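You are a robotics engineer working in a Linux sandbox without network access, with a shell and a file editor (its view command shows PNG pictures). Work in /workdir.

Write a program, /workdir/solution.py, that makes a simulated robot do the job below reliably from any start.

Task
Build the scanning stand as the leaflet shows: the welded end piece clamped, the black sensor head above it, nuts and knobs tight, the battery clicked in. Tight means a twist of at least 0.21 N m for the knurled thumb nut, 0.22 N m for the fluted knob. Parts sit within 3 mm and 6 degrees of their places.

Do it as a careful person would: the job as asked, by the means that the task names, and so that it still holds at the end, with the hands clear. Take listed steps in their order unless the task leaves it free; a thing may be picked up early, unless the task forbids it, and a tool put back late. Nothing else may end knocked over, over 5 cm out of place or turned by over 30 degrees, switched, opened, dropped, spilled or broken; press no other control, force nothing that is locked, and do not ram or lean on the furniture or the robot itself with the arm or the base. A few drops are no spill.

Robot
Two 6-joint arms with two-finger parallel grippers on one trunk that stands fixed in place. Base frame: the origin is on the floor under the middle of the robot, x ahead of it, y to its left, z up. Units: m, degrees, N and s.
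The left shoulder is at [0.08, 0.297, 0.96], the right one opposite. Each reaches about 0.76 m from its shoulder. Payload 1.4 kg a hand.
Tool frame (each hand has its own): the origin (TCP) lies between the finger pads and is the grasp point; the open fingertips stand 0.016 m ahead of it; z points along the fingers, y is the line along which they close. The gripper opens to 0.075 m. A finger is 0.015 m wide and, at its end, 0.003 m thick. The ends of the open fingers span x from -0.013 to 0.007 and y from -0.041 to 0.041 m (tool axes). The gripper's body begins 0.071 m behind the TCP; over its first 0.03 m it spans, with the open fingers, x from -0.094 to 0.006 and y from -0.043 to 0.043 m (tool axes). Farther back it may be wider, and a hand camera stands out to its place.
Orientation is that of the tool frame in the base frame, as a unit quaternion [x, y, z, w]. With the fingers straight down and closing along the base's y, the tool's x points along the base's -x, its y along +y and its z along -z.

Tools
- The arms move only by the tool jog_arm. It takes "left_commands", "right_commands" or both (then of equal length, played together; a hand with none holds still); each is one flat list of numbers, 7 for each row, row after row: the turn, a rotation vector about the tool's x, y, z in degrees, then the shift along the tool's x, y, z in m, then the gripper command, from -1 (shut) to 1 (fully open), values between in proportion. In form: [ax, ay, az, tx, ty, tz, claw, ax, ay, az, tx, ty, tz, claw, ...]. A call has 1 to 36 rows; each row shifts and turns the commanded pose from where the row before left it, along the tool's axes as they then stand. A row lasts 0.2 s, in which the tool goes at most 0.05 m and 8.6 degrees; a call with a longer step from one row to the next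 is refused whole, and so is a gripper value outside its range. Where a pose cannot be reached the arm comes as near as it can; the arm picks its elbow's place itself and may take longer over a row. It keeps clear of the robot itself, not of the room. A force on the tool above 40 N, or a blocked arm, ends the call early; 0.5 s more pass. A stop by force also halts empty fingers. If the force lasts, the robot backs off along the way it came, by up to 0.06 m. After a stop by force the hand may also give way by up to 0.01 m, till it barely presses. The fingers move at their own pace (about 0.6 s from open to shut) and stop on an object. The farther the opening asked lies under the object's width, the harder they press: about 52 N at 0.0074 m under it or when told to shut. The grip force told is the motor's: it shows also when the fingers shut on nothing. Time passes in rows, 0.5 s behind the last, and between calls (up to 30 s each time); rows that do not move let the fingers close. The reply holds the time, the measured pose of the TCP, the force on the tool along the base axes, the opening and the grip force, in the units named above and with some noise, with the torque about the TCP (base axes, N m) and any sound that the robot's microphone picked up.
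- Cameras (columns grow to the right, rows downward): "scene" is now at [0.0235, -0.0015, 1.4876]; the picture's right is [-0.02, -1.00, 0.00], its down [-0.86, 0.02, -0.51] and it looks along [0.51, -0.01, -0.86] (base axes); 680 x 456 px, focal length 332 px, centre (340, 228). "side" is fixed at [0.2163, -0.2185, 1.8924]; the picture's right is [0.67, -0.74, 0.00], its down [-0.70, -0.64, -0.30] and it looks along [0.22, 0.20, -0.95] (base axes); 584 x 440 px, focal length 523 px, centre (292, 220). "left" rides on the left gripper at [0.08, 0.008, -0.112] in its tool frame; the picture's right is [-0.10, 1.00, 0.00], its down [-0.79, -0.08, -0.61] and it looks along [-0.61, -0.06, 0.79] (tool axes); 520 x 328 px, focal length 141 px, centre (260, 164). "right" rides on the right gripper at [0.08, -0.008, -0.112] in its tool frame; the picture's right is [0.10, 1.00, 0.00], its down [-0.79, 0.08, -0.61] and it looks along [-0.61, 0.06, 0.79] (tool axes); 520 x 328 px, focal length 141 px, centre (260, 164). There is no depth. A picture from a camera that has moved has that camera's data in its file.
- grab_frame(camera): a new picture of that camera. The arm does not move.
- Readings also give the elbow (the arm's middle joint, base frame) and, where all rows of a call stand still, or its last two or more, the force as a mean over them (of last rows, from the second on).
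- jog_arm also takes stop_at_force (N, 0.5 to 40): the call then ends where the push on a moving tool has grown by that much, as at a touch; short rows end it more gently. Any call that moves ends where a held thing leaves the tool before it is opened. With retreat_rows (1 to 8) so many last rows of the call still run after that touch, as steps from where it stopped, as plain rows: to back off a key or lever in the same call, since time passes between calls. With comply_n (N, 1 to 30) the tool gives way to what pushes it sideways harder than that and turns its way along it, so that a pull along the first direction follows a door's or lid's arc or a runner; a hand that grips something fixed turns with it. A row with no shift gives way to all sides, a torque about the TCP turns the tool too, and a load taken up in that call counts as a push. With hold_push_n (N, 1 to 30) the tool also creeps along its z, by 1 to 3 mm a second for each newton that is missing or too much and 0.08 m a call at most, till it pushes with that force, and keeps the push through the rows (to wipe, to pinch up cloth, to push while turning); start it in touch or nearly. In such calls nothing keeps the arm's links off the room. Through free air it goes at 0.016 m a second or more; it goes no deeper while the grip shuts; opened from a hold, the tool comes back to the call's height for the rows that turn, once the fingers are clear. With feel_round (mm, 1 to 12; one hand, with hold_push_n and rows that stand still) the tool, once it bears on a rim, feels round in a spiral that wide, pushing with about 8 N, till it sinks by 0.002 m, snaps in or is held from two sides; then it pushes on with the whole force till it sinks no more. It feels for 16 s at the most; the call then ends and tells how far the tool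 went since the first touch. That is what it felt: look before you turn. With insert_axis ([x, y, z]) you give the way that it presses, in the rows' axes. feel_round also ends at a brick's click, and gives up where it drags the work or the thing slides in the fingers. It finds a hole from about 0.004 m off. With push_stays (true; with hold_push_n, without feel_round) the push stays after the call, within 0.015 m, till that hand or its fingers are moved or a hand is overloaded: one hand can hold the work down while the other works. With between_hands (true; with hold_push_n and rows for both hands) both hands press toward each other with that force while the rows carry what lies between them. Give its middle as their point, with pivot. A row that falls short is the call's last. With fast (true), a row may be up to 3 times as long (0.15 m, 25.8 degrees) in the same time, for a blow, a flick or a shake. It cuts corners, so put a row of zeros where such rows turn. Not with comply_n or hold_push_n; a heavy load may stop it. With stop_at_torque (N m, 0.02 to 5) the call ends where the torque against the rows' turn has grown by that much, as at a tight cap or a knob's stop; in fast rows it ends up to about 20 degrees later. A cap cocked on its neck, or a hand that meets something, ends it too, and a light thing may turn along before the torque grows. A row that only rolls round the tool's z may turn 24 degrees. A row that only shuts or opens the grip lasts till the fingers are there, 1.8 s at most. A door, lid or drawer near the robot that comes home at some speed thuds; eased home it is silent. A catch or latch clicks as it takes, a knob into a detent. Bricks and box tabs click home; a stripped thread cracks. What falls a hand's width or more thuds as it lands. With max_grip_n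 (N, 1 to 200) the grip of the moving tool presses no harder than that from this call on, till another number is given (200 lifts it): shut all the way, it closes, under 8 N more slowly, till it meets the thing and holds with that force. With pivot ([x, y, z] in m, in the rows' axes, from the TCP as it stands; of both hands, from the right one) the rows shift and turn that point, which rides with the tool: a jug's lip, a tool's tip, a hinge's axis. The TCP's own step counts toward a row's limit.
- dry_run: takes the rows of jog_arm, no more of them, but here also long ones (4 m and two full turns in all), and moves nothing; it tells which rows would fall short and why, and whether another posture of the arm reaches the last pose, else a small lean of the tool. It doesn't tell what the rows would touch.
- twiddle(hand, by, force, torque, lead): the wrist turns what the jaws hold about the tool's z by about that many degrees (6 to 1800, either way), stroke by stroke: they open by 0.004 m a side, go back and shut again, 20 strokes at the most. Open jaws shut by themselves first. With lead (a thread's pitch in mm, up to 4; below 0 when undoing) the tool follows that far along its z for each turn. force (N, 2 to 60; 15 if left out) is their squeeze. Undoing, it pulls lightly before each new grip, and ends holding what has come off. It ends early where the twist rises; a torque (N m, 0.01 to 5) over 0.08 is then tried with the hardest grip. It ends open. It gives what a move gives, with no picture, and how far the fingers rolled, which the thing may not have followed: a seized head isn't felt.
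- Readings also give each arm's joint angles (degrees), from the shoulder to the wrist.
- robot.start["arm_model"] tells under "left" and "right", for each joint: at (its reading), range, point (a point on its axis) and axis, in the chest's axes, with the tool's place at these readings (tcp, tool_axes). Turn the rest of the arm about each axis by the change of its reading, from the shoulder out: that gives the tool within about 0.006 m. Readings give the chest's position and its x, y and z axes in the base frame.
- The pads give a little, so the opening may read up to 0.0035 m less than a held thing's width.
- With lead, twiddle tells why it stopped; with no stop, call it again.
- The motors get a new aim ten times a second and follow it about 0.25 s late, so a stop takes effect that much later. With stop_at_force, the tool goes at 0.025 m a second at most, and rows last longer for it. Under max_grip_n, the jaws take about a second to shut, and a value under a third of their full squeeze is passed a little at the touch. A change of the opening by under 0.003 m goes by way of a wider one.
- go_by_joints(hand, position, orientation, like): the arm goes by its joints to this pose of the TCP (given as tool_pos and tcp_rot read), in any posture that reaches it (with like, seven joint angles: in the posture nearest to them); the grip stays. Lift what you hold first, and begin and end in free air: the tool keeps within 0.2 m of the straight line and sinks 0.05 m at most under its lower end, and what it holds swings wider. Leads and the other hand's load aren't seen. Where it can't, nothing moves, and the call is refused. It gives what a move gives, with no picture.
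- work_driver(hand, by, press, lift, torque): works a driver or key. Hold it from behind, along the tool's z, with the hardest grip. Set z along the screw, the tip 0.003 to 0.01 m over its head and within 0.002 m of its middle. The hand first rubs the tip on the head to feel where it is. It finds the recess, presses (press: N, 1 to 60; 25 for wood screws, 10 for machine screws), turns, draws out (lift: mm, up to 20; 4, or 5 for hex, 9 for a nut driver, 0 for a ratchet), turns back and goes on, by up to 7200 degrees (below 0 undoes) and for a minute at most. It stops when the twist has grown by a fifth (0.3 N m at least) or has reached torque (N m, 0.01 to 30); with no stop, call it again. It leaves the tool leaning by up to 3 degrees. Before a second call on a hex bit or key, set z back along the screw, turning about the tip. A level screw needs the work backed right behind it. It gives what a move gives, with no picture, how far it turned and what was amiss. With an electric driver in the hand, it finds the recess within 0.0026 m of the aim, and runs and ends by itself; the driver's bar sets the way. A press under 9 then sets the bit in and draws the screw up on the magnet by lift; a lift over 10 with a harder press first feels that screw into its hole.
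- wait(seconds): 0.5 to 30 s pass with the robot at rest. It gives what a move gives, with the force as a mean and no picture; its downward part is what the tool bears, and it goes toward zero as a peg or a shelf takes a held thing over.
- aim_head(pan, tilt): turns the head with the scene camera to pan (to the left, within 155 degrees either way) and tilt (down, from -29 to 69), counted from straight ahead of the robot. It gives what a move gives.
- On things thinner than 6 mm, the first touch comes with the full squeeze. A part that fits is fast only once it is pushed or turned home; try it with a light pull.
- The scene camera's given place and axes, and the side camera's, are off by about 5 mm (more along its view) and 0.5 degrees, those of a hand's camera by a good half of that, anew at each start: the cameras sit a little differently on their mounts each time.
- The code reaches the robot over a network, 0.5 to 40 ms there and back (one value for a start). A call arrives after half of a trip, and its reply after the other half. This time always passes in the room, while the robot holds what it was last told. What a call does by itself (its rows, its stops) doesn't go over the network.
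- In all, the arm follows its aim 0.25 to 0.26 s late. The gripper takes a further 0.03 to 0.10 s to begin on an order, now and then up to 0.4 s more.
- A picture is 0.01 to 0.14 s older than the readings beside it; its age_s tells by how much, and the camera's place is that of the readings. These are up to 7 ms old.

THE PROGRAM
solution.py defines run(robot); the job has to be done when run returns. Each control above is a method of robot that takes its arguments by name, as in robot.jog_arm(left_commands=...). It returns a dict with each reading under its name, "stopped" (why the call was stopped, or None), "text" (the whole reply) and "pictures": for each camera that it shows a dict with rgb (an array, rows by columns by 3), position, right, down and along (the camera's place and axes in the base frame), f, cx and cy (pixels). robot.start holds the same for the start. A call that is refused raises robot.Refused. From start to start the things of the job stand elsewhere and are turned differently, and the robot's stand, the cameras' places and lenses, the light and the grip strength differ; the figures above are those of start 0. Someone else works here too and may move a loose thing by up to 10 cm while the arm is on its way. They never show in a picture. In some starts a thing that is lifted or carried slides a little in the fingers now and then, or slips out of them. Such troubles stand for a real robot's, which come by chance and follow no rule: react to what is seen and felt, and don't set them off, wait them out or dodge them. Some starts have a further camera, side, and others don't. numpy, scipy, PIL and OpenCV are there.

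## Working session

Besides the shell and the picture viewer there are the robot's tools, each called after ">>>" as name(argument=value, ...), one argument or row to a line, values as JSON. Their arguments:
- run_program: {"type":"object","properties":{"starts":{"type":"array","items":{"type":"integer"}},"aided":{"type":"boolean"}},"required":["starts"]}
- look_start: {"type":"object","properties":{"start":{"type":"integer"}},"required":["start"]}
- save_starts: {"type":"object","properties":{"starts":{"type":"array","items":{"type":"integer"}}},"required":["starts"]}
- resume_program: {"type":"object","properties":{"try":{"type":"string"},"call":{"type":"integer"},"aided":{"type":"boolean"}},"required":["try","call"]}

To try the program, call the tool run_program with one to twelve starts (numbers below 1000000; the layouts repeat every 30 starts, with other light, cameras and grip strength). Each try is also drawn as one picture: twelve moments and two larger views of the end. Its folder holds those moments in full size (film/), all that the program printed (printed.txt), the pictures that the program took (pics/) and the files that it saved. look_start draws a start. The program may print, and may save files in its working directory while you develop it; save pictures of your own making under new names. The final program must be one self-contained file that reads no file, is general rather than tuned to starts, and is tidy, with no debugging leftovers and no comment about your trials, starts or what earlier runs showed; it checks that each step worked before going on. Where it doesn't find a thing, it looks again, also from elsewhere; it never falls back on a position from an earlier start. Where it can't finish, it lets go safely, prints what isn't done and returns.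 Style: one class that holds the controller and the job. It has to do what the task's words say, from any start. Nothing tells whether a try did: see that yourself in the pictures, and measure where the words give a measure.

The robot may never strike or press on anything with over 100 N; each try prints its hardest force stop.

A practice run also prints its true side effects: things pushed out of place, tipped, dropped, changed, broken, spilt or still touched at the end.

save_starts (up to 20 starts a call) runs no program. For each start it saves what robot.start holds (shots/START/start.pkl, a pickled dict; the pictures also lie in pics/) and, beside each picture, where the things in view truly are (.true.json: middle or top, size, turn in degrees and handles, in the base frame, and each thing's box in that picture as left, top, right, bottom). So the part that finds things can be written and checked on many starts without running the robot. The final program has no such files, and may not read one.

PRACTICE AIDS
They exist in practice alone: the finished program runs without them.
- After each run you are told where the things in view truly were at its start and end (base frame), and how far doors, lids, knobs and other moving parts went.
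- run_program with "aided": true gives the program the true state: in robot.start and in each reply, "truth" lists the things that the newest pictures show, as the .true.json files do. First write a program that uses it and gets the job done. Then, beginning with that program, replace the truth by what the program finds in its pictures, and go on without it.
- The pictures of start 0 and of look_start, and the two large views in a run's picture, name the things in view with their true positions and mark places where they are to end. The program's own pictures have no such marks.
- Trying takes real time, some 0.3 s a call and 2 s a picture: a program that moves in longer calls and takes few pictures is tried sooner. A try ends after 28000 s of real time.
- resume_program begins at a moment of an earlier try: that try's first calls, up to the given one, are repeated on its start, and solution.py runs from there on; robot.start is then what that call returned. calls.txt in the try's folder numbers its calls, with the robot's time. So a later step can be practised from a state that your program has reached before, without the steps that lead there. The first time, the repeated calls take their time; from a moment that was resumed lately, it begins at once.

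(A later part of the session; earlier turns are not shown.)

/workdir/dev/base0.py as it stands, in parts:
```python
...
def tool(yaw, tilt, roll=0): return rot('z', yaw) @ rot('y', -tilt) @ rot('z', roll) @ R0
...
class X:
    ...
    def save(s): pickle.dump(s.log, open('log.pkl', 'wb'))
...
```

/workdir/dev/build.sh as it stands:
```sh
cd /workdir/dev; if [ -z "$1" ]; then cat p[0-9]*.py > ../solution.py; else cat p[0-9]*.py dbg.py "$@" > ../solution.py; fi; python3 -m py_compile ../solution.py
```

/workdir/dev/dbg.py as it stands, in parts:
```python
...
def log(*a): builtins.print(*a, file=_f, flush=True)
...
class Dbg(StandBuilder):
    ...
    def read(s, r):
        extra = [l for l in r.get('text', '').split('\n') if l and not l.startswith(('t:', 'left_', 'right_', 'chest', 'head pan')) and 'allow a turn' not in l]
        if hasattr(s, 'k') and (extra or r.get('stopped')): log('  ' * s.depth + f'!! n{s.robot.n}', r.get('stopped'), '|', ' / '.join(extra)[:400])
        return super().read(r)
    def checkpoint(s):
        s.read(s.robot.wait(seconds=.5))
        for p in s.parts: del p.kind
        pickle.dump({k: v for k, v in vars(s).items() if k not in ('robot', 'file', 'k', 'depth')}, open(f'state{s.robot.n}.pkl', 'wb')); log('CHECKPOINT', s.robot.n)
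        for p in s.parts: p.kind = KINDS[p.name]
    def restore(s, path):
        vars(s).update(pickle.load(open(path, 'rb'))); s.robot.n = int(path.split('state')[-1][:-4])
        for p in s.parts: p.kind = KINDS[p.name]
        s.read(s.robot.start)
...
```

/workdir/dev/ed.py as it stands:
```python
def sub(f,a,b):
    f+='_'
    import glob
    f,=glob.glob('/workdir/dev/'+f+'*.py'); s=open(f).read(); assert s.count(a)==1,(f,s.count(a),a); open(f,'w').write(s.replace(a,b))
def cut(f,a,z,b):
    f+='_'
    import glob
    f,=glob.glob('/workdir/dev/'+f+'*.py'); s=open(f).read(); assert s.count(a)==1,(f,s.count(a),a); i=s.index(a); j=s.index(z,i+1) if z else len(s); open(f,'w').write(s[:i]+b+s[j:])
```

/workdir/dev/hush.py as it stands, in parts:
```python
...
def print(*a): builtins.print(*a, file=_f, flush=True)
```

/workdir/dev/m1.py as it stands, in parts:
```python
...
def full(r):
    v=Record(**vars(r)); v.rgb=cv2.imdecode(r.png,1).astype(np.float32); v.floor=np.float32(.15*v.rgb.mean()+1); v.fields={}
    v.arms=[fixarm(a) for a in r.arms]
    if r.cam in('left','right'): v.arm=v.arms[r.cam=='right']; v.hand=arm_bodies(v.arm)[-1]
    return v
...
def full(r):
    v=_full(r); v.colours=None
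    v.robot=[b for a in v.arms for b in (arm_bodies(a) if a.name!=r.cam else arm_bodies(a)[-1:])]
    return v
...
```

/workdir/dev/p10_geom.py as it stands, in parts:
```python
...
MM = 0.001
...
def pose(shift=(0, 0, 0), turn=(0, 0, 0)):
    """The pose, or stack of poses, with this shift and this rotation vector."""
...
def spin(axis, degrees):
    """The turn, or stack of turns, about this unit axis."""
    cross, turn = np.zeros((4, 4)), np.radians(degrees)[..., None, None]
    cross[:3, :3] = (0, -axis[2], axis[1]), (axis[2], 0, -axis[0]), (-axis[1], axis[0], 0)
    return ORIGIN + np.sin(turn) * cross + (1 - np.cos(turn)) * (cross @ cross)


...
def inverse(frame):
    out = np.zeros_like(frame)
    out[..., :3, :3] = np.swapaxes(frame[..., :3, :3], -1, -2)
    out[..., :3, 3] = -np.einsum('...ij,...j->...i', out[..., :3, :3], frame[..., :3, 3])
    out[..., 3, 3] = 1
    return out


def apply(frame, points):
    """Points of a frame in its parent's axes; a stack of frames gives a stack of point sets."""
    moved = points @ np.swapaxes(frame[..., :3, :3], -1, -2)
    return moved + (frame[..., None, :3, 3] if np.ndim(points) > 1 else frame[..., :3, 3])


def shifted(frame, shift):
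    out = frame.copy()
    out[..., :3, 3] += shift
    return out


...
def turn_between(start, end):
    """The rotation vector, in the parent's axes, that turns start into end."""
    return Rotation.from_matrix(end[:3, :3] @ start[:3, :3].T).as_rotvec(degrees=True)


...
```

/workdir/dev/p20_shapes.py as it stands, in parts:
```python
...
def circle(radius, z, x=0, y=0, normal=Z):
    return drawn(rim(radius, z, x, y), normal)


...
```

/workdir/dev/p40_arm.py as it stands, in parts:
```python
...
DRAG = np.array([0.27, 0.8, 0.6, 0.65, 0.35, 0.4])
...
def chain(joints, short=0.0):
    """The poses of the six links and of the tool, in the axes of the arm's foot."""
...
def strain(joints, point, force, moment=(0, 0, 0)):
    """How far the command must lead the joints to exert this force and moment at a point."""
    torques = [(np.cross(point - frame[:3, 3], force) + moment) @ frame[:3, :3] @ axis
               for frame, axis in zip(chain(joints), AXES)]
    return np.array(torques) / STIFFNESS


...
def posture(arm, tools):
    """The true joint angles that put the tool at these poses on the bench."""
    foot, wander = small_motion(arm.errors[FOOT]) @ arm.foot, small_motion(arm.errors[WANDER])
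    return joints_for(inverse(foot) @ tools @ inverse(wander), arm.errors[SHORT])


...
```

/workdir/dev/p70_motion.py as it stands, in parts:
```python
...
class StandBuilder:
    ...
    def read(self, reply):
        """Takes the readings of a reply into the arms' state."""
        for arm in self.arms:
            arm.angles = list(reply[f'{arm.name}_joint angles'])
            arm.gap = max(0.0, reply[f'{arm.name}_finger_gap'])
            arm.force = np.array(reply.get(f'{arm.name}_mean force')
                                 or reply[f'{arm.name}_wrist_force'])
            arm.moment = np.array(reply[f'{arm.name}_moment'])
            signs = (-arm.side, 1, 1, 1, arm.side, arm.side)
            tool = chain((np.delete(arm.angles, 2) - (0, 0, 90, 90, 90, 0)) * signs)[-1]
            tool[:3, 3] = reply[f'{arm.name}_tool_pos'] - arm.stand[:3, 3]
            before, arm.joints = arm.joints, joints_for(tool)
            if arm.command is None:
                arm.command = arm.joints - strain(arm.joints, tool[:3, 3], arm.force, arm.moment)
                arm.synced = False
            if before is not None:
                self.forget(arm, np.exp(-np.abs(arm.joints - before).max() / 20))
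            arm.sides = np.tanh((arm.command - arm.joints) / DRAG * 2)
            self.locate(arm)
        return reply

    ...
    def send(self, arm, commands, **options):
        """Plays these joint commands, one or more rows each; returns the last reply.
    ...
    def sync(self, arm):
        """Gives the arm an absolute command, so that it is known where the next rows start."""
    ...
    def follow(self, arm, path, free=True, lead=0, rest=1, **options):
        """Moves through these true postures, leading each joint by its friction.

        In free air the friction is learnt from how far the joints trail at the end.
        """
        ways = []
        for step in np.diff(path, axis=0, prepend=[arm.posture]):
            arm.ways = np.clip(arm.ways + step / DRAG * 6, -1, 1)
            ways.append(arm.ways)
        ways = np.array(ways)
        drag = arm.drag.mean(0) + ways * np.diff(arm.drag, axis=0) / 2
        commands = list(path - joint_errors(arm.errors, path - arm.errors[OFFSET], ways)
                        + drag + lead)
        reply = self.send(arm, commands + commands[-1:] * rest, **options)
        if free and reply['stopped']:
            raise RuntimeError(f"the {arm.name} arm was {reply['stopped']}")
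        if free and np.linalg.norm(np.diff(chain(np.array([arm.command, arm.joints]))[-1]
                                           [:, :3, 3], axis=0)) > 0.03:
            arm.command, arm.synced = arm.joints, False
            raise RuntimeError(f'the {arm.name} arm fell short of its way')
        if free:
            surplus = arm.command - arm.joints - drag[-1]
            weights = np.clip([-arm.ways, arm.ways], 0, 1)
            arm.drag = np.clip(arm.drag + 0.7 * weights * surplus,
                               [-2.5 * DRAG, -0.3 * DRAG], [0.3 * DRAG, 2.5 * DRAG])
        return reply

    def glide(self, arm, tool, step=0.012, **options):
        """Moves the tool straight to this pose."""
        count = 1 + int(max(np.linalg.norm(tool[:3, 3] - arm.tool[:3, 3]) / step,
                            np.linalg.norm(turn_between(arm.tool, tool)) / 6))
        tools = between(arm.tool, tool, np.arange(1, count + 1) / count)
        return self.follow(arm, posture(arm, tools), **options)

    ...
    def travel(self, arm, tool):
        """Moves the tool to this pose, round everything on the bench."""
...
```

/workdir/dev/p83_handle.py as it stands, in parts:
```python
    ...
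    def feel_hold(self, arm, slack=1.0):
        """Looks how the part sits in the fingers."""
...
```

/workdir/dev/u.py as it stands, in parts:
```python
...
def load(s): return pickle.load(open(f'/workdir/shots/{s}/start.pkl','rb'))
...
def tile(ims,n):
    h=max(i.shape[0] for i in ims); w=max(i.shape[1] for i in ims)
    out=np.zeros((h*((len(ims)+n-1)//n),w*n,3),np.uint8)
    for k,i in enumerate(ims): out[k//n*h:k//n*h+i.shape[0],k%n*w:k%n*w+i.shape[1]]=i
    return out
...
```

```bash
cd /workdir/dev; grep CHECK ../runs/015_start1/out.txt; python3 -c "import matplotlib" ; cat > pl.py <<'E'
import numpy as np,cv2
COL=[(0,0,255),(220,0,0),(0,150,0),(200,120,0),(150,0,150),(0,150,150),(0,0,0)]
def plot(curves,w=400,h=300,title='',lim=None,line=True):
    im=np.full((h,w,3),255,np.uint8); A=np.vstack(curves); lo,hi=(A.min(0),A.max(0)) if lim is None else map(np.array,lim); hi=np.maximum(hi,lo+1e-9)
    f=lambda P: np.int32(((P-lo)/(hi-lo)*(w-20,-(h-40))+(10,h-20)))
    z=f(np.zeros(2)); cv2.line(im,(0,int(z[1])),(w,int(z[1])),(200,200,200)); cv2.line(im,(int(z[0]),0),(int(z[0]),h),(200,200,200))
    for k,c in enumerate(curves):
        p=f(np.array(c))
        if line: cv2.polylines(im,[p],False,COL[k%7],1,cv2.LINE_AA)
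        for q in p: cv2.circle(im,tuple(map(int,q)),2,COL[k%7],-1)
    cv2.putText(im,f'{title} x {lo[0]:.2f}..{hi[0]:.2f} y {lo[1]:.2f}..{hi[1]:.2f}',(4,12),0,.4,(0,0,0),1,cv2.LINE_AA); cv2.rectangle(im,(0,0),(w-1,h-1),(0,0,0)); return im
E
python3 - <<'E'
import numpy as np,u
from pl import plot
R=np.load('../runs/015_start1/R.npy')
u.save('a',u.tile([plot([np.c_[R[:,1+j]-R[0,1+j],R[:,7+j]-R[0,1+j]]],title=f'j{j+1}') for j in range(6)]+[plot([np.c_[np.arange(len(R)),R[:,1+j]-R[:,7+j]]],title=f'lag j{j+1}',h=200) for j in range(6)],3))
E
```

```text
CHECKPOINT 53Traceback (most recent call last):
  File "<string>", line 1, in <module>
    import matplotlib
ModuleNotFoundError: No module named 'matplotlib'
```

View /workdir/v/a.png

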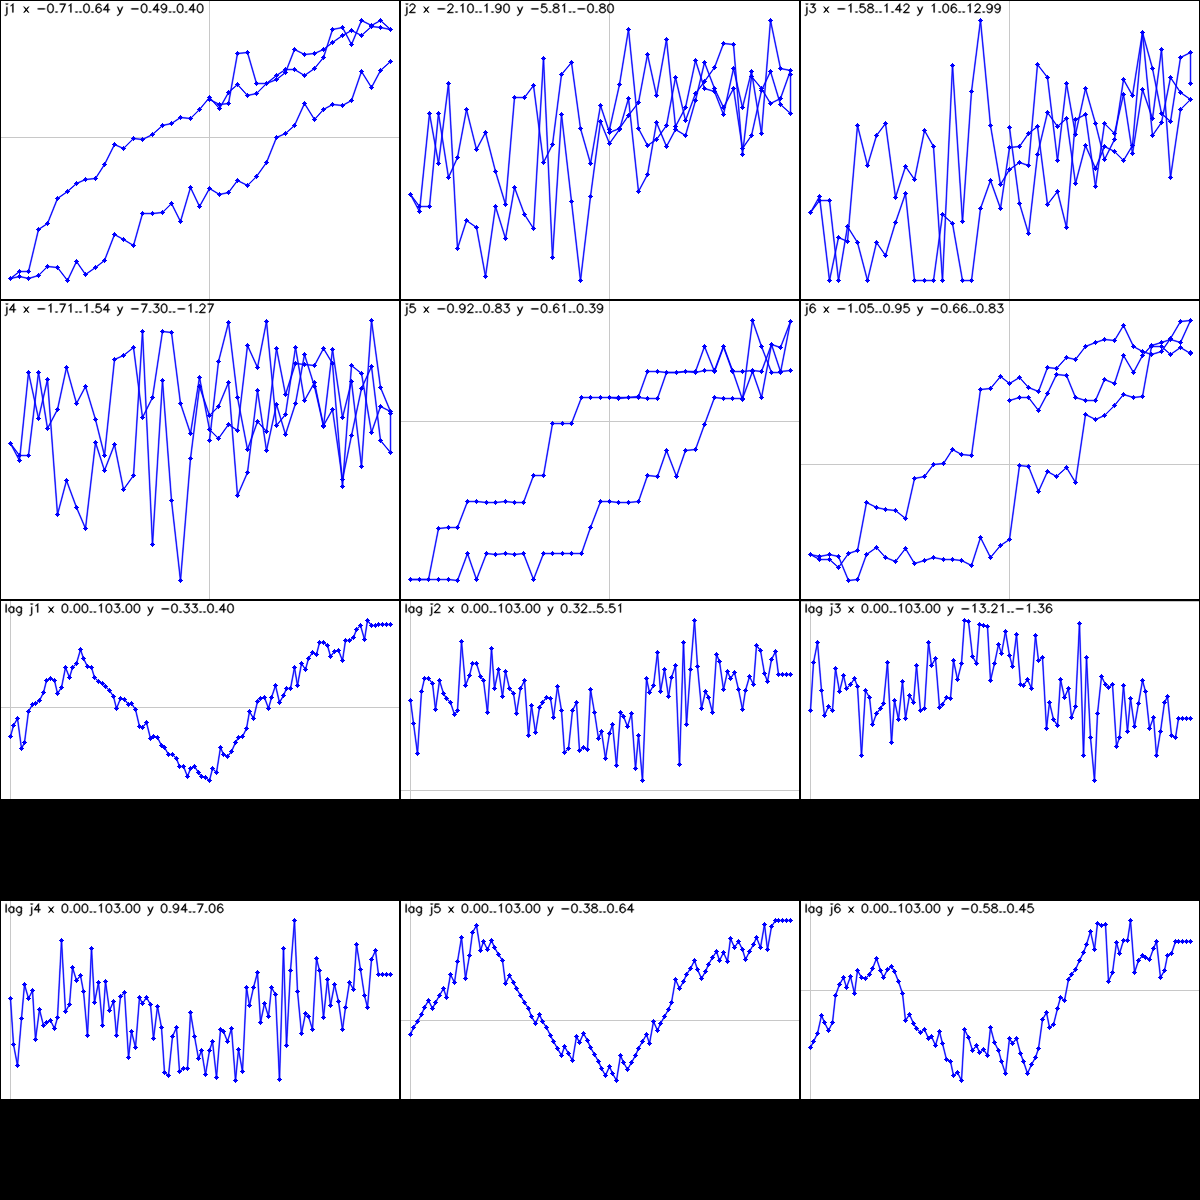

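```bash
cd /workdir/dev; cat ../runs/015_start1/out.txt | cut -c1-220 | head -24; python3 - <<'E'
import numpy as np
np.set_printoptions(precision=2,suppress=True,linewidth=200)
R=np.load('../runs/015_start1/R.npy'); print(R[:6]); print(R[-6:])
E
```

```text
find n38 t0 rest button [27.0 50.0  6.0]
  look#0 l [-0.4  0.2 -0.0  0.2  0.0  0.1]
  look#1 l [-0.2  0.2 -1.2  0.2  0.0  0.0]
  find -> rest button
plan n42 t126 rest button target[27.0 50.0  6.0  0.0  0.0  0.0] seat 1
  plan -> left grip[ -1.0   0.0  33.0   0.0 180.0   0.0] target[27.0 50.0  6.0  0.0  0.0  0.0] seat 1
pick n42 t126 left rest button grip[ -1.0   0.0  33.0   0.0 180.0   0.0]
  look#2 l [0.2 0.9 0.3 0.0 0.1 0.2]
  track -> found 0.94/64 amt [ 0.0  0.3 -0.9  0.2 -0.1 -0.0]
  look#3 l [-0.4 -0.3 -0.2 -0.1 -0.1 -0.2]
  track -> found 0.91/67 amt [ 0.1  0.3 -0.9  0.2 -0.1  0.0]
look#4 l
feel_hold -> found 0.97/35 amt [-0.6 -0.3  0.3 -0.1 -0.5 -0.0]
CHECKPOINT 53
[[147.7  -32.43  78.74 -77.3    0.08  -1.19 -43.47 -32.3   75.84 -69.27  -3.97  -1.1  -43.1    3.1   -0.6   -1.4 ]
 [148.4  -32.4   78.84 -77.22   0.16  -1.15 -43.42 -32.32  76.7  -72.75  -2.15  -1.1  -43.08  -1.6    1.4   -1.1 ]
 [149.1  -32.36  78.94 -77.15   0.24  -1.1  -43.37 -32.31  77.75 -74.11  -1.25  -1.1  -43.09   1.6   -0.9   -1.  ]
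 [150.1  -32.33  79.04 -77.07   0.33  -1.06 -43.32 -32.14  75.85 -70.48  -2.98  -1.1  -43.16  -5.4    2.9    1.3 ]
 [150.8  -32.3   79.14 -77.     0.41  -1.02 -43.27 -32.14  75.52 -68.53  -4.18  -1.1  -43.06   6.9   -4.4   -2.1 ]
 [151.6  -32.26  79.24 -76.92   0.49  -0.97 -43.22 -32.25  75.63 -69.18  -3.55  -1.1  -42.95   2.4   -1.5   -2.  ]]
[[221.2  -31.82  80.54 -75.95   1.54  -0.4  -42.57 -32.2   76.32 -66.03  -3.99  -1.   -42.8   -1.9    0.2   -1.5 ]
 [221.9  -31.79  80.64 -75.87   1.63  -0.36 -42.52 -32.17  76.14 -65.79  -4.26  -1.   -42.83   2.3   -1.5    0.1 ]
 [225.4  -31.79  80.64 -75.87   1.63  -0.36 -42.52 -32.17  76.89 -67.22  -3.37  -1.   -42.83   1.18  -1.73  -1.03]
 [229.   -31.79  80.64 -75.87   1.63  -0.36 -42.52 -32.17  76.89 -67.22  -3.37  -1.   -42.83   1.25  -1.71  -1.01]
 [232.5  -31.79  80.64 -75.87   1.63  -0.36 -42.52 -32.17  76.89 -67.22  -3.37  -1.   -42.83   1.21  -1.65  -0.8 ]
 [236.   -31.79  80.64 -75.87   1.63  -0.36 -42.52 -32.17  76.89 -67.22  -3.37  -1.   -42.83   1.11  -1.49  -1.07]]
```

```bash
cd /workdir/dev; cat > e9.py <<'E'
def run(robot):
    s=Dbg(robot); s.restore('/workdir/runs/015_start1/state53.pkl'); arm=s.arms[0]
    arm.command=arm.joints+(0,-8,10,-5,0,0); s.sync(arm)
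    s.travel(arm,shifted(s.goal,(-.07,0,.07))@inverse(arm.hold)); s.sync(arm); s.feel_hold(arm); s.checkpoint()
    R=[]; c0=arm.command.copy()
    def go(c,n=1):
        s.send(arm,[c]*n); R.append(np.r_[s.robot.t,arm.command,arm.joints,arm.force])
    for k in list(range(1,21))+list(range(19,-21,-1))+list(range(-19,21)): go(c0+DRAG*k/8)
    for k in range(4): s.read(s.robot.wait(seconds=3)); R.append(np.r_[s.robot.t,arm.command,arm.joints,arm.force])
    np.save('R.npy',R)
    R=[]
    for top,end,n,rep in ((2,.6,12,1),(2,.6,12,2),(1.6,.4,24,1),(3,0,12,1)):
      for trial in range(8):
        c=c0+s.chance.normal(0,1,6)*DRAG
        s.send(arm,[c+DRAG*a*(-1)**(i+trial) for i,a in enumerate(np.linspace(top,end,n)) for _ in range(rep)]+[c]); R.append(np.r_[s.robot.t,arm.command,arm.joints,arm.force])
    np.save('D.npy',R)
E
sh build.sh e9.py
```

```text
(no output)
```

>>> resume_program(
  try="015_start1",
  call=53,
  aided=true,
)

```text
start 1: the program ran to its end; ended at 389 s after 141 calls; force stops 0; side effects: ss rest0 is still touched; picture: runs/016_start1/film.png
truly, at the start (base frame, m): rest button middle [0.265, 0.123, 0.754], turned -148.0 degrees; rest button middle [0.358, 0.453, 0.754], turned 86.0 degrees; rest button middle [0.462, 0.491, 0.754], turned -93.0 degrees; locating pin middle [0.399, 0.476, 0.761], turned 137.0 degrees; locating pin middle [0.324, 0.186, 0.761], turned 11.0 degrees; reference target middle [0.518, 0.325, 0.768], turned -163.0 degrees; reference target middle [0.52, 0.227, 0.768], turned 118.0 degrees; welded end piece middle [0.366, -0.265, 0.761], turned 62.0 degrees; strap clamp middle [0.277, 0.414, 0.746], turned 101.0 degrees; strap clamp middle [0.492, 0.395, 0.754], turned 77.0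 degrees; square post middle [0.595, 0.35, 0.83], turned -90.0 degrees; square post middle [0.595, 0.286, 0.83], turned -90.0 degrees; sensor bridge middle [0.326, 0.0, 0.762], turned -90.0 degrees; black sensor head middle [0.505, -0.295, 0.78], turned 130.0 degrees; knurled thumb nut middle [0.284, 0.212, 0.748], turned 173.0 degrees; knurled thumb nut middle [0.428, 0.412, 0.748], turned -81.0 degrees
truly, at the end (base frame, m): rest button middle [0.441, 0.049, 0.837], turned 80.0 degrees; rest button middle [0.358, 0.453, 0.754], turned 86.0 degrees; rest button middle [0.462, 0.491, 0.754], turned -93.0 degrees; locating pin middle [0.399, 0.476, 0.761], turned 137.0 degrees; locating pin middle [0.324, 0.186, 0.761], turned 11.0 degrees; reference target middle [0.518, 0.325, 0.768], turned -163.0 degrees; reference target middle [0.52, 0.227, 0.768], turned 118.0 degrees; welded end piece middle [0.366, -0.265, 0.761], turned 62.0 degrees; strap clamp middle [0.277, 0.414, 0.746], turned 101.0 degrees; strap clamp middle [0.492, 0.395, 0.754], turned 77.0 degrees; square post middle [0.595, 0.35, 0.83], turned -90.0 degrees; square post middle [0.595, 0.286, 0.83], turned -90.0 degrees; sensor bridge middle [0.326, 0.0, 0.762], turned -90.0 degrees; black sensor head middle [0.505, -0.295, 0.78], turned 130.0 degrees; knurled thumb nut middle [0.284, 0.212, 0.748], turned 173.0 degrees; knurled thumb nut middle [0.428, 0.412, 0.748], turned -81.0 degrees
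```

```bash
cd /workdir/dev; cat ../runs/016_start1/out.txt | cut -c1-200|head; python3 - <<'E'
import numpy as np,u
from pl import plot
np.set_printoptions(precision=2,suppress=True,linewidth=200)
R=np.load('../runs/016_start1/R.npy'); print(R[0])
u.save('a',u.tile([plot([np.c_[R[:,1+j]-R[0,1+j],R[:,7+j]-R[0,1+j]]],title=f'j{j+1}') for j in range(6)]+[plot([np.c_[np.arange(len(R)),R[:,1+j]-R[:,7+j]]],title=f'lag j{j+1}') for j in range(6)],3))
D=np.load('../runs/016_start1/D.npy'); E=(D[:,1:7]-D[:,7:13]).reshape(4,8,6)
for e in E: print(e.mean(0),e.std(0),(e[::2]-e[1::2]).mean(0)/2)
E
```

```text
look#0 l [-0.3 -0.4 -0.7 -0.0 -0.0 -0.0]
feel_hold -> found 0.97/35 amt [-0.3 -0.2  0.5  0.1  0.0  0.0]
CHECKPOINT 58
[153.7  -37.01  56.37 -40.35 -14.96   0.56 -38.28 -36.75  57.03 -39.83 -15.     0.1  -38.55  -4.5    5.4   -2.4 ]
[ 0.05  0.03 -0.85  0.66 -0.06 -0.13] [0.08 0.47 0.6  0.32 0.09 0.12] [-0.02 -0.07  0.35 -0.07 -0.05 -0.03]
[ 0.02  0.3  -1.63  0.97 -0.05 -0.13] [0.08 0.14 0.32 0.26 0.09 0.13] [ 0.02 -0.02  0.23 -0.03 -0.03 -0.09]
[-0.02  0.3  -1.5   0.91 -0.02 -0.11] [0.09 0.23 0.3  0.12 0.07 0.04] [-0.01 -0.12  0.07 -0.02 -0.05  0.01]
[-0.03  0.24 -1.58  0.96  0.02 -0.13] [0.05 0.19 0.4  0.16 0.06 0.09] [-0.01 -0.05 -0.12  0.01 -0.02  0.02]
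```

View /workdir/v/a.png

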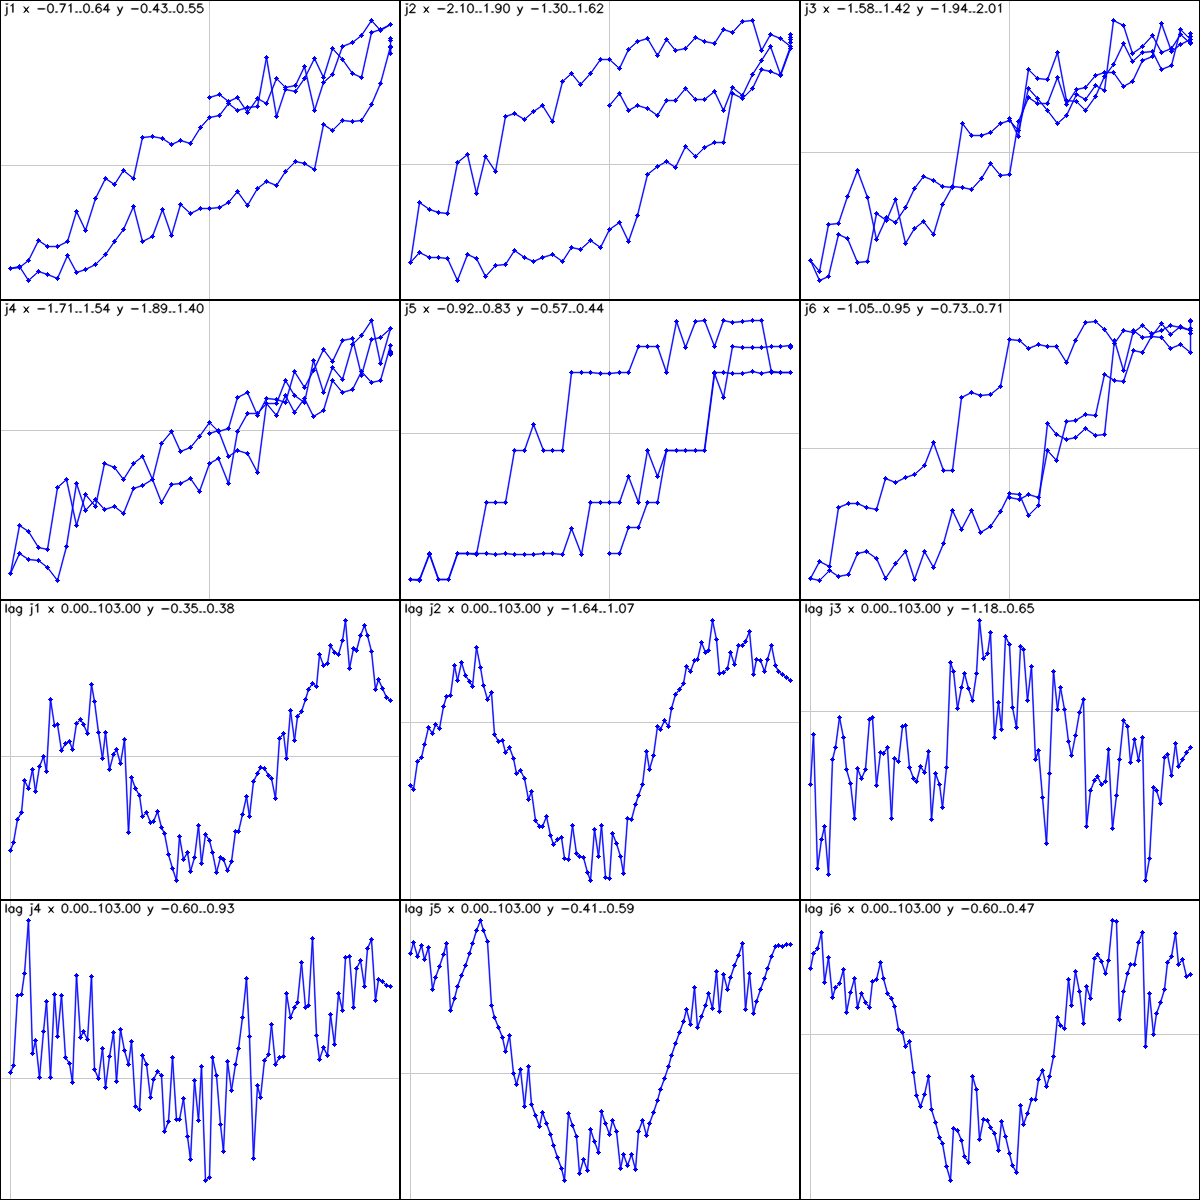

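```bash
cd /workdir/dev; python3 - <<'E'
exec(open('m1.py').read())
R=np.load('../runs/016_start1/R.npy')
C=chain(R[:,1:7])[-1]; J=chain(R[:,7:13])[-1]; W=spin(Z,37.)
for k in list(range(0,14))+list(range(60,70))+list(range(97,104)): print(k,R[k,0].round(1),(W@(C[k]-C[0]))[:3,3]*1e3,(W@(J[k]-C[0]))[:3,3]*1e3,W[:3,:3]@turn_between(C[0],J[k]),W[:3,:3]@R[k,13:16])
E
sed -n 60,64p ../runs/016_start1/calls.txt
```

```text
0 153.7 [ 0.00  0.00  0.00] [-3.35  0.88 -7.09] [-0.47  1.14 -0.00] [-6.84  1.60 -2.40]
1 154.4 [-0.89  0.36 -0.95] [-2.55  0.98 -7.09] [-0.47  1.04 -0.00] [ 5.42  0.45 -0.80]
2 155.2 [-1.78  0.72 -1.90] [-5.33  1.01 -9.59] [-0.37  1.54 -0.00] [-3.44 -0.09 -1.20]
3 155.9 [-2.67  1.09 -2.85] [-5.17  1.13 -9.49] [-0.37  1.54 -0.00] [-0.30  0.40 -0.30]
4 156.8 [-3.56  1.45 -3.79] [-4.93  0.82 -9.09] [-0.27  1.44  0.19] [ 7.28 -0.52 -0.70]
5 157.6 [-4.46  1.80 -4.73] [ -5.65   1.27 -10.19] [-0.27  1.54  0.19] [ 8.12 -0.14  0.20]
6 158.5 [-5.36  2.16 -5.66] [-6.39  1.59 -7.99] [-0.06  1.84  0.39] [-5.30  0.89 -0.60]
7 159.2 [-6.26  2.52 -6.58] [-6.43  2.31 -7.99] [-0.06  1.84  0.49] [ 9.76  0.34  0.90]
8 159.9 [-7.16  2.87 -7.50] [-7.33  2.01 -8.29] [-0.06  2.14  0.49] [-2.56  0.57 -1.50]
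9 160.7 [-8.06  3.23 -8.42] [-7.25  2.07 -8.29] [-0.06  2.04  0.49] [ 1.08  1.06  0.10]
10 161.4 [-8.97  3.58 -9.33] [-8.33  2.51 -9.39] [-0.06  2.23  0.79] [ 3.48  0.37 -0.40]
11 162.1 [ -9.88   3.93 -10.24] [-11.39   2.08 -10.09] [ 0.25  3.03  0.58] [-11.80   0.37  -1.70]
12 162.8 [-10.79   4.28 -11.14] [-10.77   2.92  -9.99] [ 0.24  2.73  0.68] [-0.68 -0.26  1.00]
13 163.5 [-11.70   4.63 -12.04] [-11.47   3.02 -10.59] [ 0.25  3.03  0.88] [-6.84  0.10 -0.30]
60 198.2 [17.23 -7.48 20.07] [16.49 -4.34 13.61] [-0.57 -4.36 -1.12] [ 3.14  0.99 -1.30]
61 198.9 [16.40 -7.10 19.02] [13.83 -4.46 11.11] [-0.47 -3.76 -1.12] [-8.68 -0.28 -2.30]
62 199.6 [15.56 -6.71 17.98] [13.83 -4.46 11.01] [-0.57 -3.76 -1.12] [-6.36  0.97 -2.90]
63 200.3 [14.71 -6.33 16.94] [12.53 -4.57  9.41] [-0.57 -3.46 -1.12] [ 11.16   1.15   0.20]
64 201.2 [13.87 -5.95 15.91] [11.83 -4.47  9.71] [-0.47 -3.46 -1.02] [ 7.50  1.02  0.60]
65 201.9 [13.02 -5.57 14.88] [11.28 -3.75  9.31] [-0.47 -3.16 -0.92] [-8.66  0.36 -2.10]
66 202.7 [12.17 -5.19 13.86] [10.78 -4.25 12.61] [-0.47 -3.06 -1.02] [-10.42  -0.46  -2.60]
67 203.4 [11.32 -4.81 12.84] [11.16 -4.09 12.61] [-0.47 -3.26 -1.12] [ 8.02 -0.34  1.40]
68 204.2 [10.46 -4.44 11.82] [10.60 -4.01 12.01] [-0.47 -3.06 -1.02] [ 4.26 -0.67  0.40]
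69 204.9 [ 9.60 -4.06 10.81] [10.14 -3.73 11.01] [-0.47 -2.96 -0.92] [ 0.68 -0.74 -0.20]
97 225.2 [-15.37   6.02 -15.59] [-11.91   2.44 -12.79] [ 0.36  3.23  0.77] [ 6.64 -0.50  0.80]
98 225.9 [-16.30   6.37 -16.46] [-12.97   3.02 -13.19] [ 0.35  3.43  0.87] [-4.62 -0.85  0.10]
99 226.8 [-17.22   6.71 -17.33] [-14.81   4.13 -14.49] [ 0.35  4.03  0.97] [-9.26 -0.34 -1.20]
100 230.3 [-17.22   6.71 -17.33] [-15.21   3.83 -15.59] [ 0.36  4.13  1.07] [-5.24 -0.21 -0.54]
101 233.8 [-17.22   6.71 -17.33] [-15.11   4.03 -15.69] [ 0.36  4.13  1.07] [-5.66 -0.45 -0.62]
102 237.3 [-17.22   6.71 -17.33] [-15.09   4.17 -15.69] [ 0.35  4.13  1.17] [-5.38 -0.24 -0.46]
103 240.8 [-17.22   6.71 -17.33] [-15.01   4.23 -15.79] [ 0.35  4.13  1.17] [-5.09 -0.31 -0.45]
60 154.4 s jog_arm
61 155.2 s jog_arm
62 155.9 s jog_arm
63 156.8 s jog_arm
64 157.6 s jog_arm
```

```bash
cd /workdir/dev; python3 - <<'E'
exec(open('m1.py').read())
R=np.load('../runs/016_start1/R.npy')[:100]
C=pose((.06,.3,.96))@chain(R[:,1:7])[-1]; W=spin(Z,37.)[:3,:3]
F=R[:,13:16]@W.T
from scipy.ndimage import uniform_filter1d as uf
Fh=F-uf(F,9,axis=0); print(Fh.std(0), [np.corrcoef(Fh[1:,0],Fh[:-1,0])[0,1]], np.corrcoef(Fh.T))
for q in (.5,1,2):
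    e=(np.round(C[:,:3,3]*1e3/q)*q-C[:,:3,3]*1e3)@W.T; print(q,[np.corrcoef(e[:,i],Fh[:,i])[0,1].round(2) for i in range(3)])
print(np.diff(R[:,0]).round(1))
E
ls ../runs; for f in e2 e3; do head -c 1800 $f.py; echo ----; done
```

```text
[ 5.54  0.51  1.03] [np.float64(-0.19978494880387485)] [[ 1.00  0.11  0.80]
 [ 0.11  1.00  0.12]
 [ 0.80  0.12  1.00]]
0.5 [np.float64(-0.05), np.float64(-0.07), np.float64(-0.12)]
1 [np.float64(0.04), np.float64(0.01), np.float64(-0.01)]
2 [np.float64(-0.16), np.float64(-0.03), np.float64(0.07)]
[ 0.70  0.80  0.70  0.90  0.80  0.90  0.70  0.70  0.80  0.70  0.70  0.70  0.70  0.80  0.70  0.70  0.70  0.80  0.70  0.70  0.70  0.80  0.70  0.80  0.70  0.70  0.80  0.70  0.70  0.70  0.70  0.70  0.80
  0.70  0.70  0.70  0.70  0.80  0.70  0.80  0.80  0.80  0.70  0.70  0.70  0.90  0.80  0.70  0.70  0.70  0.80  0.90  0.70  0.70  0.80  0.70  0.70  0.70  0.70  0.80  0.70  0.70  0.70  0.90  0.70  0.80
  0.70  0.80  0.70  0.70  0.70  0.80  0.70  0.70  0.70  0.70  0.80  0.70  0.70  0.70  0.70  0.80  0.70  0.70  0.70  0.80  0.70  0.70  0.70  0.80  0.70  0.70  0.70  0.70  0.80  0.80  0.70  0.70  0.90]
003_start1
004_start0
005_start0
006_start20
006_start28
006_start3
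007_start3
008_start28
008_start3
009_start1
010_start10
010_start12
010_start15
010_start19
010_start21
010_start24
010_start26
010_start4
011_start15
011_start26
012_start15
013_start15
013_start21
013_start24
014_start1
014_start8
014_start9
015_start1
016_start1
def run(robot):
    x = X(robot)
    B = [(np.array(t['centre']), t['size'], t['yaw']) for t in robot.start['truth']]
    B += [(np.array([.485, 0, .755]), [.18, .34, .03], 0), (np.array([.485, .15, .77]), [.04, .04, .04], 0), (np.array([.485, -.15, .77]), [.04, .04, .04], 0),
          (np.array([.485, .08, .78]), [.01, .01, .07], 0), (np.array([.485, -.08, .78]), [.01, .01, .07], 0), (np.array([.36, .3, .75]), [.09, .19, .02], 0),
          (np.array([.566, -.292, .751]), [.035, .035, .022], 0), (np.array([.704, -.401, .751]), [.035, .035, .022], 0), (np.array([.682, -.297, .754]), [.045, .045, .03], 0)]
    for k in range(6): B.append((np.array([.735 + .025 * k + .1, 0.01, .76 + .045 * k]), [.2, .43, .045], 7))
    x.move('left', [0.25, 0.55, 1.03], tool(45, 10))
    for p, R in [([0.33, -0.05, 1.1], tool(40, 60, 0)), ([0.33, 0.0, 1.15], tool(60, 90, 0)), ([0.33, 0.0, 1.15], tool(60, 90, -60)), ([0.33, 0.0, 1.15], tool(60, 90, 40)), ([0.33, 0.0, 1.15], tool(60, 90, 110))]:
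        x.move('right', p, R); x.snap('scene', 'grip')
    x.move('right', [0.33, -0.05, 1.1], tool(40, 60, 0))
    for g in (1, 0, -0.5, -1):
        x.grip['right'] = g; x.jog('right', [0, 0, 0, 0, 0, 0, g] * 2); x.snap('right', 'fing'); print(x.last['right_finger_gap'], x.last['right_gripper_force'])
    x.grip['right'] = 1
    for h, L in [('right', [('piece', [.46, -.42, .755], -20, 50, .1), ('piece', [.46, -.42, .755], 40, 15, .1), ('knob', [.566, -.292, .751], None, 15, .05), ('knob', [.566, -.292, .751], None, 60, .05),
            ('bat', [.682, -.297, .754], None, 20, .05), ('bat', [.682, -.297, .754], 60, 40, .05), ('head', [.333, -.239, .79], 60, 65, .08), ('head', [.333, -.239, .78], 60, 10, .09), ('head', [.333, -.239, .78], -80, 30, .09),
            ('sock', [.485, -.15, .77], None,----
def run(robot):
    x = X(robot); g = np.random.default_rng(2)
    po = [t['centre'] for t in robot.start['truth'] if t['name'] == 'square post']; dx, dy = po[0][0] - .595, min(p[1] for p in po) - .286
    def go(h, p, R):
        p = np.array(p, float); rows = x.rows(h, *x.cmd[h], p, R, 0.04) + [0, 0, 0, 0, 0, 0, 1.] * 3
        for i in range(0, len(rows), 252): x.jog(h, rows[i:i + 252])
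        x.cmd[h] = (p, R)
    go('right', [0.25, -0.55, 1.03], tool(-45, 10)); go('left', [0.25, 0.55, 1.03], tool(45, 10))
    robot.aim_head(pan=0, tilt=57); x.snap('scene', 'scene')
    h = 'right'; go(h, [0.36, -0.15, 0.97], tool(20, 0))
    n = 0
    while n < 45:
        p = np.array([g.uniform(.38, .6) + dx, g.uniform(-.22, .12) + dy, g.uniform(.87, .97)]); az = np.degrees(np.arctan2(p[1] + .3, p[0] - .06))
        R = rot('z', az) @ rot('x', g.uniform(-35, 35)) @ tool(0, g.uniform(-5, 50), g.uniform(-100, 100))
        q, sl = ik(h, p, R)
        if sl < .005 or (q < LO).any() or (q > HI).any(): continue
        n += 1; go(h, p, R); x.snap(h, 'k')
    x.save()
----
```

```bash
cd /workdir/dev; cat > e9.py <<'E'
def run(robot):
    s=Dbg(robot); s.restore('/workdir/runs/016_start1/state58.pkl'); arm=s.arms[0]
    R=[]; c0=arm.command.copy(); W=spin(Z,37.)[:3,:3]; P0=chain(c0)[-1]
    def note(tag):
        f=arm.force; s.read(s.robot.wait(seconds=1)); T=chain(arm.joints)[-1]; C=chain(arm.joints-strain(arm.joints,T[:3,3],arm.force,arm.moment))[-1]; A=chain(arm.command)[-1]
        log(tag,W@(T-P0)[:3,3]*1e3,W@f,W@arm.force,'cmd err',np.array2string((arm.joints-strain(arm.joints,T[:3,3],arm.force,arm.moment)-arm.command),precision=2))
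    for k in range(6): s.send(arm,[c0]); note('zero1')
    for k in range(4): s.send(arm,[c0]*6); note('zero6')
    for k in range(6): s.send(arm,[c0+1e-3*DRAG*k]); note('tiny')
    for k in range(6): s.send(arm,[c0+.1*DRAG*(k%2)]); note('small')
    for k in range(6): s.send(arm,[c0+.1*DRAG*(k%2)]*4); note('small4')
    for k in range(5): s.sync(arm); note('sync')
    for k in range(6): arm.command=c0+.1*DRAG*(k%2); s.sync(arm); note('sync+')
E
sh build.sh e9.py
```

```text
(no output)
```

>>> resume_program(
  try="016_start1",
  call=58,
  aided=true,
)

```text
start 1: the program ran to its end; ended at 248 s after 78 calls; force stops 0; side effects: ss rest0 is still touched; picture: runs/017_start1/film.png
truly, at the start (base frame, m): rest button middle [0.265, 0.123, 0.754], turned -148.0 degrees; rest button middle [0.358, 0.453, 0.754], turned 86.0 degrees; rest button middle [0.462, 0.491, 0.754], turned -93.0 degrees; locating pin middle [0.399, 0.476, 0.761], turned 137.0 degrees; locating pin middle [0.324, 0.186, 0.761], turned 11.0 degrees; reference target middle [0.518, 0.325, 0.768], turned -163.0 degrees; reference target middle [0.52, 0.227, 0.768], turned 118.0 degrees; welded end piece middle [0.366, -0.265, 0.761], turned 62.0 degrees; strap clamp middle [0.277, 0.414, 0.746], turned 101.0 degrees; strap clamp middle [0.492, 0.395, 0.754], turned 77.0 degrees; square post middle [0.595, 0.35, 0.83], turned -90.0 degrees; square post middle [0.595, 0.286, 0.83], turned -90.0 degrees; sensor bridge middle [0.326, 0.0, 0.762], turned -90.0 degrees; black sensor head middle [0.505, -0.295, 0.78], turned 130.0 degrees; knurled thumb nut middle [0.284, 0.212, 0.748], turned 173.0 degrees; knurled thumb nut middle [0.428, 0.412, 0.748],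 turned -81.0 degrees
truly, at the end (base frame, m): rest button middle [0.438, 0.049, 0.835], turned 79.0 degrees; rest button middle [0.358, 0.453, 0.754], turned 86.0 degrees; rest button middle [0.462, 0.491, 0.754], turned -93.0 degrees; locating pin middle [0.399, 0.476, 0.761], turned 137.0 degrees; locating pin middle [0.324, 0.186, 0.761], turned 11.0 degrees; reference target middle [0.518, 0.325, 0.768], turned -163.0 degrees; reference target middle [0.52, 0.227, 0.768], turned 118.0 degrees; welded end piece middle [0.366, -0.265, 0.761], turned 62.0 degrees; strap clamp middle [0.277, 0.414, 0.746], turned 101.0 degrees; strap clamp middle [0.492, 0.395, 0.754], turned 77.0 degrees; square post middle [0.595, 0.35, 0.83], turned -90.0 degrees; square post middle [0.595, 0.286, 0.83], turned -90.0 degrees; sensor bridge middle [0.326, 0.0, 0.762], turned -90.0 degrees; black sensor head middle [0.505, -0.295, 0.78], turned 130.0 degrees; knurled thumb nut middle [0.284, 0.212, 0.748], turned 173.0 degrees; knurled thumb nut middle [0.428, 0.412, 0.748], turned -81.0 degrees
```

```bash
cd /workdir/dev; cat ../runs/017_start1/out.txt | cut -c1-200; tail -12 ../runs/017_start1/calls.txt
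```

```text
zero1 [-2.7  0.9 -8.6] [ 4.8  0.2 -0.5] [ 4.5  0.5 -0.6] cmd err [ 0.20  1.14  1.02  6.15 -0.44  0.53]
zero1 [-2.7  0.8 -8.5] [ 4.4  0.5 -1.0] [ 4.2  0.4 -0.7] cmd err [ 0.22  1.07  0.87  5.75 -0.62  0.64]
zero1 [-2.7  0.7 -8.4] [ 4.1  0.5 -0.9] [ 4.1  0.4 -0.6] cmd err [ 0.20  1.11  0.88  5.69 -0.33  0.47]
zero1 [-2.7  0.7 -8.2] [ 4.2  0.4 -0.5] [ 4.2  0.6 -0.8] cmd err [ 0.15  0.89  1.10  5.64 -0.58  0.63]
zero1 [-2.7  0.7 -8.3] [ 4.1 -0.0 -0.7] [ 4.1  0.3 -0.8] cmd err [ 0.21  0.89  1.10  5.44 -0.28  0.51]
zero1 [-2.7  0.5 -8.2] [ 4.1  0.3 -0.7] [ 3.9  0.5 -0.6] cmd err [ 0.11  0.90  1.08  5.10 -0.58  0.37]
zero6 [-2.6  0.4 -8.1] [ 4.0  0.4 -0.8] [ 4.0  0.3 -0.6] cmd err [ 0.18  0.95  1.09  5.33 -0.12  0.25]
zero6 [-2.6  0.4 -8.0] [ 3.7  0.2 -0.9] [ 3.8  0.5 -0.8] cmd err [ 0.12  0.84  0.93  5.01 -0.62  0.38]
zero6 [-2.6  0.2 -7.8] [ 3.8  0.2 -0.8] [ 3.7  0.5 -0.9] cmd err [ 0.08  0.83  0.90  5.03 -0.70  0.37]
zero6 [-2.4  0.2 -7.5] [ 3.9  0.3 -0.9] [ 3.5  0.4 -1.0] cmd err [ 0.12  0.67  0.97  4.76 -0.57  0.39]
tiny [-2.4  0.2 -7.4] [ 3.3  0.2 -0.9] [ 3.2  0.4 -0.7] cmd err [ 0.10  0.71  0.92  4.16 -0.64  0.17]
tiny [-2.4  0.2 -7.3] [ 2.7  0.1 -0.7] [ 3.1  0.4 -0.5] cmd err [ 0.07  0.82  0.98  4.29 -0.58  0.37]
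tiny [-2.4  0.1 -7.2] [ 3.3  0.3 -0.6] [ 3.2  0.3 -0.8] cmd err [ 0.07  0.70  0.84  4.19 -0.37  0.14]
tiny [-2.4  0.1 -7.1] [ 3.1  0.6 -0.8] [ 3.1  0.3 -0.8] cmd err [ 0.11  0.71  0.82  4.33 -0.33  0.34]
tiny [-2.3  0.0 -7.0] [ 3.2  0.8 -0.9] [ 2.9  0.4 -0.8] cmd err [ 0.06  0.71  0.72  3.93 -0.29  0.41]
tiny [-2.6  0.1 -7.1] [ 2.8  0.1 -0.8] [ 3.0  0.3 -0.7] cmd err [ 0.10  0.63  0.96  3.98 -0.21  0.28]
small [-2.6  0.1 -7.0] [3.0 0.2 0.2] [ 3.0  0.2 -0.8] cmd err [ 0.10  0.63  0.94  4.11 -0.20  0.21]
small [-2.5  0.0 -7.0] [ 3.6 -0.3 -1.2] [ 2.9  0.1 -1.0] cmd err [ 0.14  0.36  1.08  3.80 -0.10  0.30]
small [-2.5  0.0 -6.9] [ 2.8 -0.1 -1.5] [ 2.9  0.3 -0.6] cmd err [ 0.06  0.56  1.18  3.80 -0.31  0.16]
small [-2.5  0.0 -6.8] [ 5.0 -0.3  0.2] [ 5.0  0.2 -0.1] cmd err [ 0.14  0.90  1.24  6.46 -0.34  0.79]
small [-2.5  0.0 -6.8] [ 4.8 -0.0 -0.6] [ 4.8  0.1 -0.3] cmd err [ 0.19  0.94  1.26  6.42 -0.36  0.72]
small [-2.5  0.0 -6.8] [ 4.8  0.5 -0.3] [ 4.8  0.4 -0.1] cmd err [ 0.03  0.89  1.21  6.21 -0.33  0.45]
small4 [-2.6 -0.1 -6.6] [ 3.1 -0.0 -1.1] [ 3.5  0.3 -0.5] cmd err [ 0.10  0.73  1.01  4.68 -0.38  0.43]
small4 [-2.6 -0.1 -6.6] [5.4 0.2 0.1] [ 4.3  0.2 -0.1] cmd err [ 0.11  0.68  1.41  5.29 -0.12  0.50]
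small4 [-2.3  0.0 -6.3] [ 4.5  0.2 -0.4] [ 4.3  0.2 -0.3] cmd err [ 0.13  0.65  1.47  5.58 -0.02  0.42]
small4 [-2.4 -0.0 -6.3] [ 4.1  0.1 -0.3] [ 4.3  0.4 -0.2] cmd err [ 0.03  0.72  1.19  5.49 -0.51  0.49]
small4 [-2.4 -0.0 -6.2] [ 4.1  0.4 -0.3] [ 4.1  0.1 -0.3] cmd err [ 0.16  0.77  1.20  5.51 -0.18  0.55]
small4 [-3.4 -0.3 -7.5] [7.7 0.2 0.5] [ 6.2  0.1 -0.2] cmd err [ 0.13  0.68  2.21  7.74 -0.45  0.81]
sync [-3.1 -0.1 -7.2] [-1.6 -0.5 -1.8] [ 2.3  0.1 -0.7] cmd err [ 0.11  0.33  1.16  2.87 -0.15  0.16]
sync [-3.1 -0.1 -7.1] [ 2.3  0.2 -0.5] [ 2.3  0.2 -1.0] cmd err [ 0.02  0.23  1.08  2.78 -0.17 -0.03]
sync [-3.1 -0.1 -7.0] [ 2.7  0.6 -0.7] [ 2.4 -0.2 -0.8] cmd err [0.19 0.30 1.11 2.87 0.08 0.19]
sync [-3.0  0.0 -6.9] [ 1.8 -0.1 -1.4] [ 2.2  0.1 -0.8] cmd err [ 0.08  0.30  1.00  2.66 -0.23  0.09]
sync [-3.0  0.0 -6.8] [ 2.4  0.3 -0.8] [ 2.3  0.2 -0.9] cmd err [ 0.07  0.27  0.97  2.75 -0.31  0.17]
sync+ [-3.1 -0.3 -6.6] [-1.1 -0.1 -2.3] [-1.9  0.2 -1.6] cmd err [-0.03 -0.17  0.20 -2.33 -0.04 -0.58]
sync+ [-2.8 -0.1 -6.6] [ 2.0 -0.3 -0.7] [ 5.1  0.1 -0.5] cmd err [ 0.11  0.69  1.38  6.72 -0.28  0.39]
sync+ [-2.9 -0.2 -6.2] [-2.0  0.3 -1.7] [-2.4  0.1 -1.5] cmd err [-0.02 -0.27  0.16 -3.30  0.19 -0.61]
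sync+ [-1.3 -0.1 -3.4] [-9.7 -0.3 -2.2] [-2.9  0.1 -1.2] cmd err [ 0.01 -0.21 -0.71 -3.46 -0.01 -0.37]
sync+ [-1.4 -0.4 -3.1] [-5.1  0.1 -1.5] [-4.8  0.4 -1.5] cmd err [-0.14 -0.37 -1.06 -5.83 -0.40 -0.67]
sync+ [-1.2 -0.1 -3.1] [-2.9  0.2 -1.3] [-2.1  0.1 -1.0] cmd err [-0.01 -0.19 -0.42 -2.48 -0.27 -0.48]
125 234.9 s go_by_joints
126 236.4 s wait
127 237.2 s go_by_joints
128 238.7 s wait
129 239.4 s go_by_joints
130 240.9 s wait
131 241.6 s go_by_joints
132 243.1 s wait
133 243.8 s go_by_joints
134 245.4 s wait
135 246.1 s go_by_joints
136 247.6 s wait
```

```bash
cd /workdir/dev; python3 - <<'E'
from ed import *
sub('p70',"""                arm.command = arm.joints - strain(arm.joints, tool[:3, 3], arm.force, arm.moment)
                arm.synced = False
""","""                arm.command, arm.synced = arm.joints, False
""")
E
cat > e9.py <<'E'
def run(robot):
    s=Dbg(robot); s.restore('/workdir/runs/016_start1/state58.pkl'); arm=s.arms[0]; part=arm.part
    goal=shifted(s.goal,(-.054,0,.012)); W=spin(Z,37.)[:3,:3]
    at=lambda v: shifted(goal,np.array(v,float)*MM)@inverse(arm.hold)
    off=lambda: (part.pose-goal)[:3,3]*1e3
    lead=lambda f: strain(arm.posture,apply(inverse(arm.foot),part.pose[:3,3]),np.array(f,float))
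    s.glide(arm,at((0,0,12))); s.feel_hold(arm); s.checkpoint()
    s.glide(arm,at((25,0,10))); s.follow(arm,[posture(arm,at((25,0,z))) for z in (7,4,2,0)],free=False); log('touch',off())
    c0=arm.command+lead((0,0,-3)); s.send(arm,[c0]*2); log('push',off(),W@arm.force); p0=off()
    for f in (1,2,3):
        out=[]
        for k in range(16):
            s.send(arm,[c0+lead(W.T@spin(Z,45.*k)[:3,0]*f)]); out.append(W@(off()-p0))
        log('f',f); log(np.array(out).T)
    s.follow(arm,[arm.posture],free=False); s.glide(arm,shifted(arm.tool,.01*Z),free=False)
    for n,r in ((5,4),(8,8),(8,12),(3,4),(8,4),(8,8)):
        s.glide(arm,at((0,0,10)),free=False); s.feel_hold(arm); b=spin(Z,s.chance.uniform(0,360))[:2,0]*2
        s.follow(arm,[posture(arm,at((*b,z))) for z in (7,4,2,1)],free=False); o=off(); t=s.robot.t
        rep=s.send(arm,[arm.command]*2,hold_push_n=n,feel_round=r,insert_axis=(arm.tool[:3,:3].T@-Z).tolist()); log('feel',n,r,o,off(),W@arm.force,s.robot.t-t)
        arm.command=arm.joints; s.sync(arm); log('   relaxed',off()); s.glide(arm,shifted(arm.tool,(10-off()[2])*MM*Z),free=False)
E
sh build.sh e9.py
```

```text
(no output)
```

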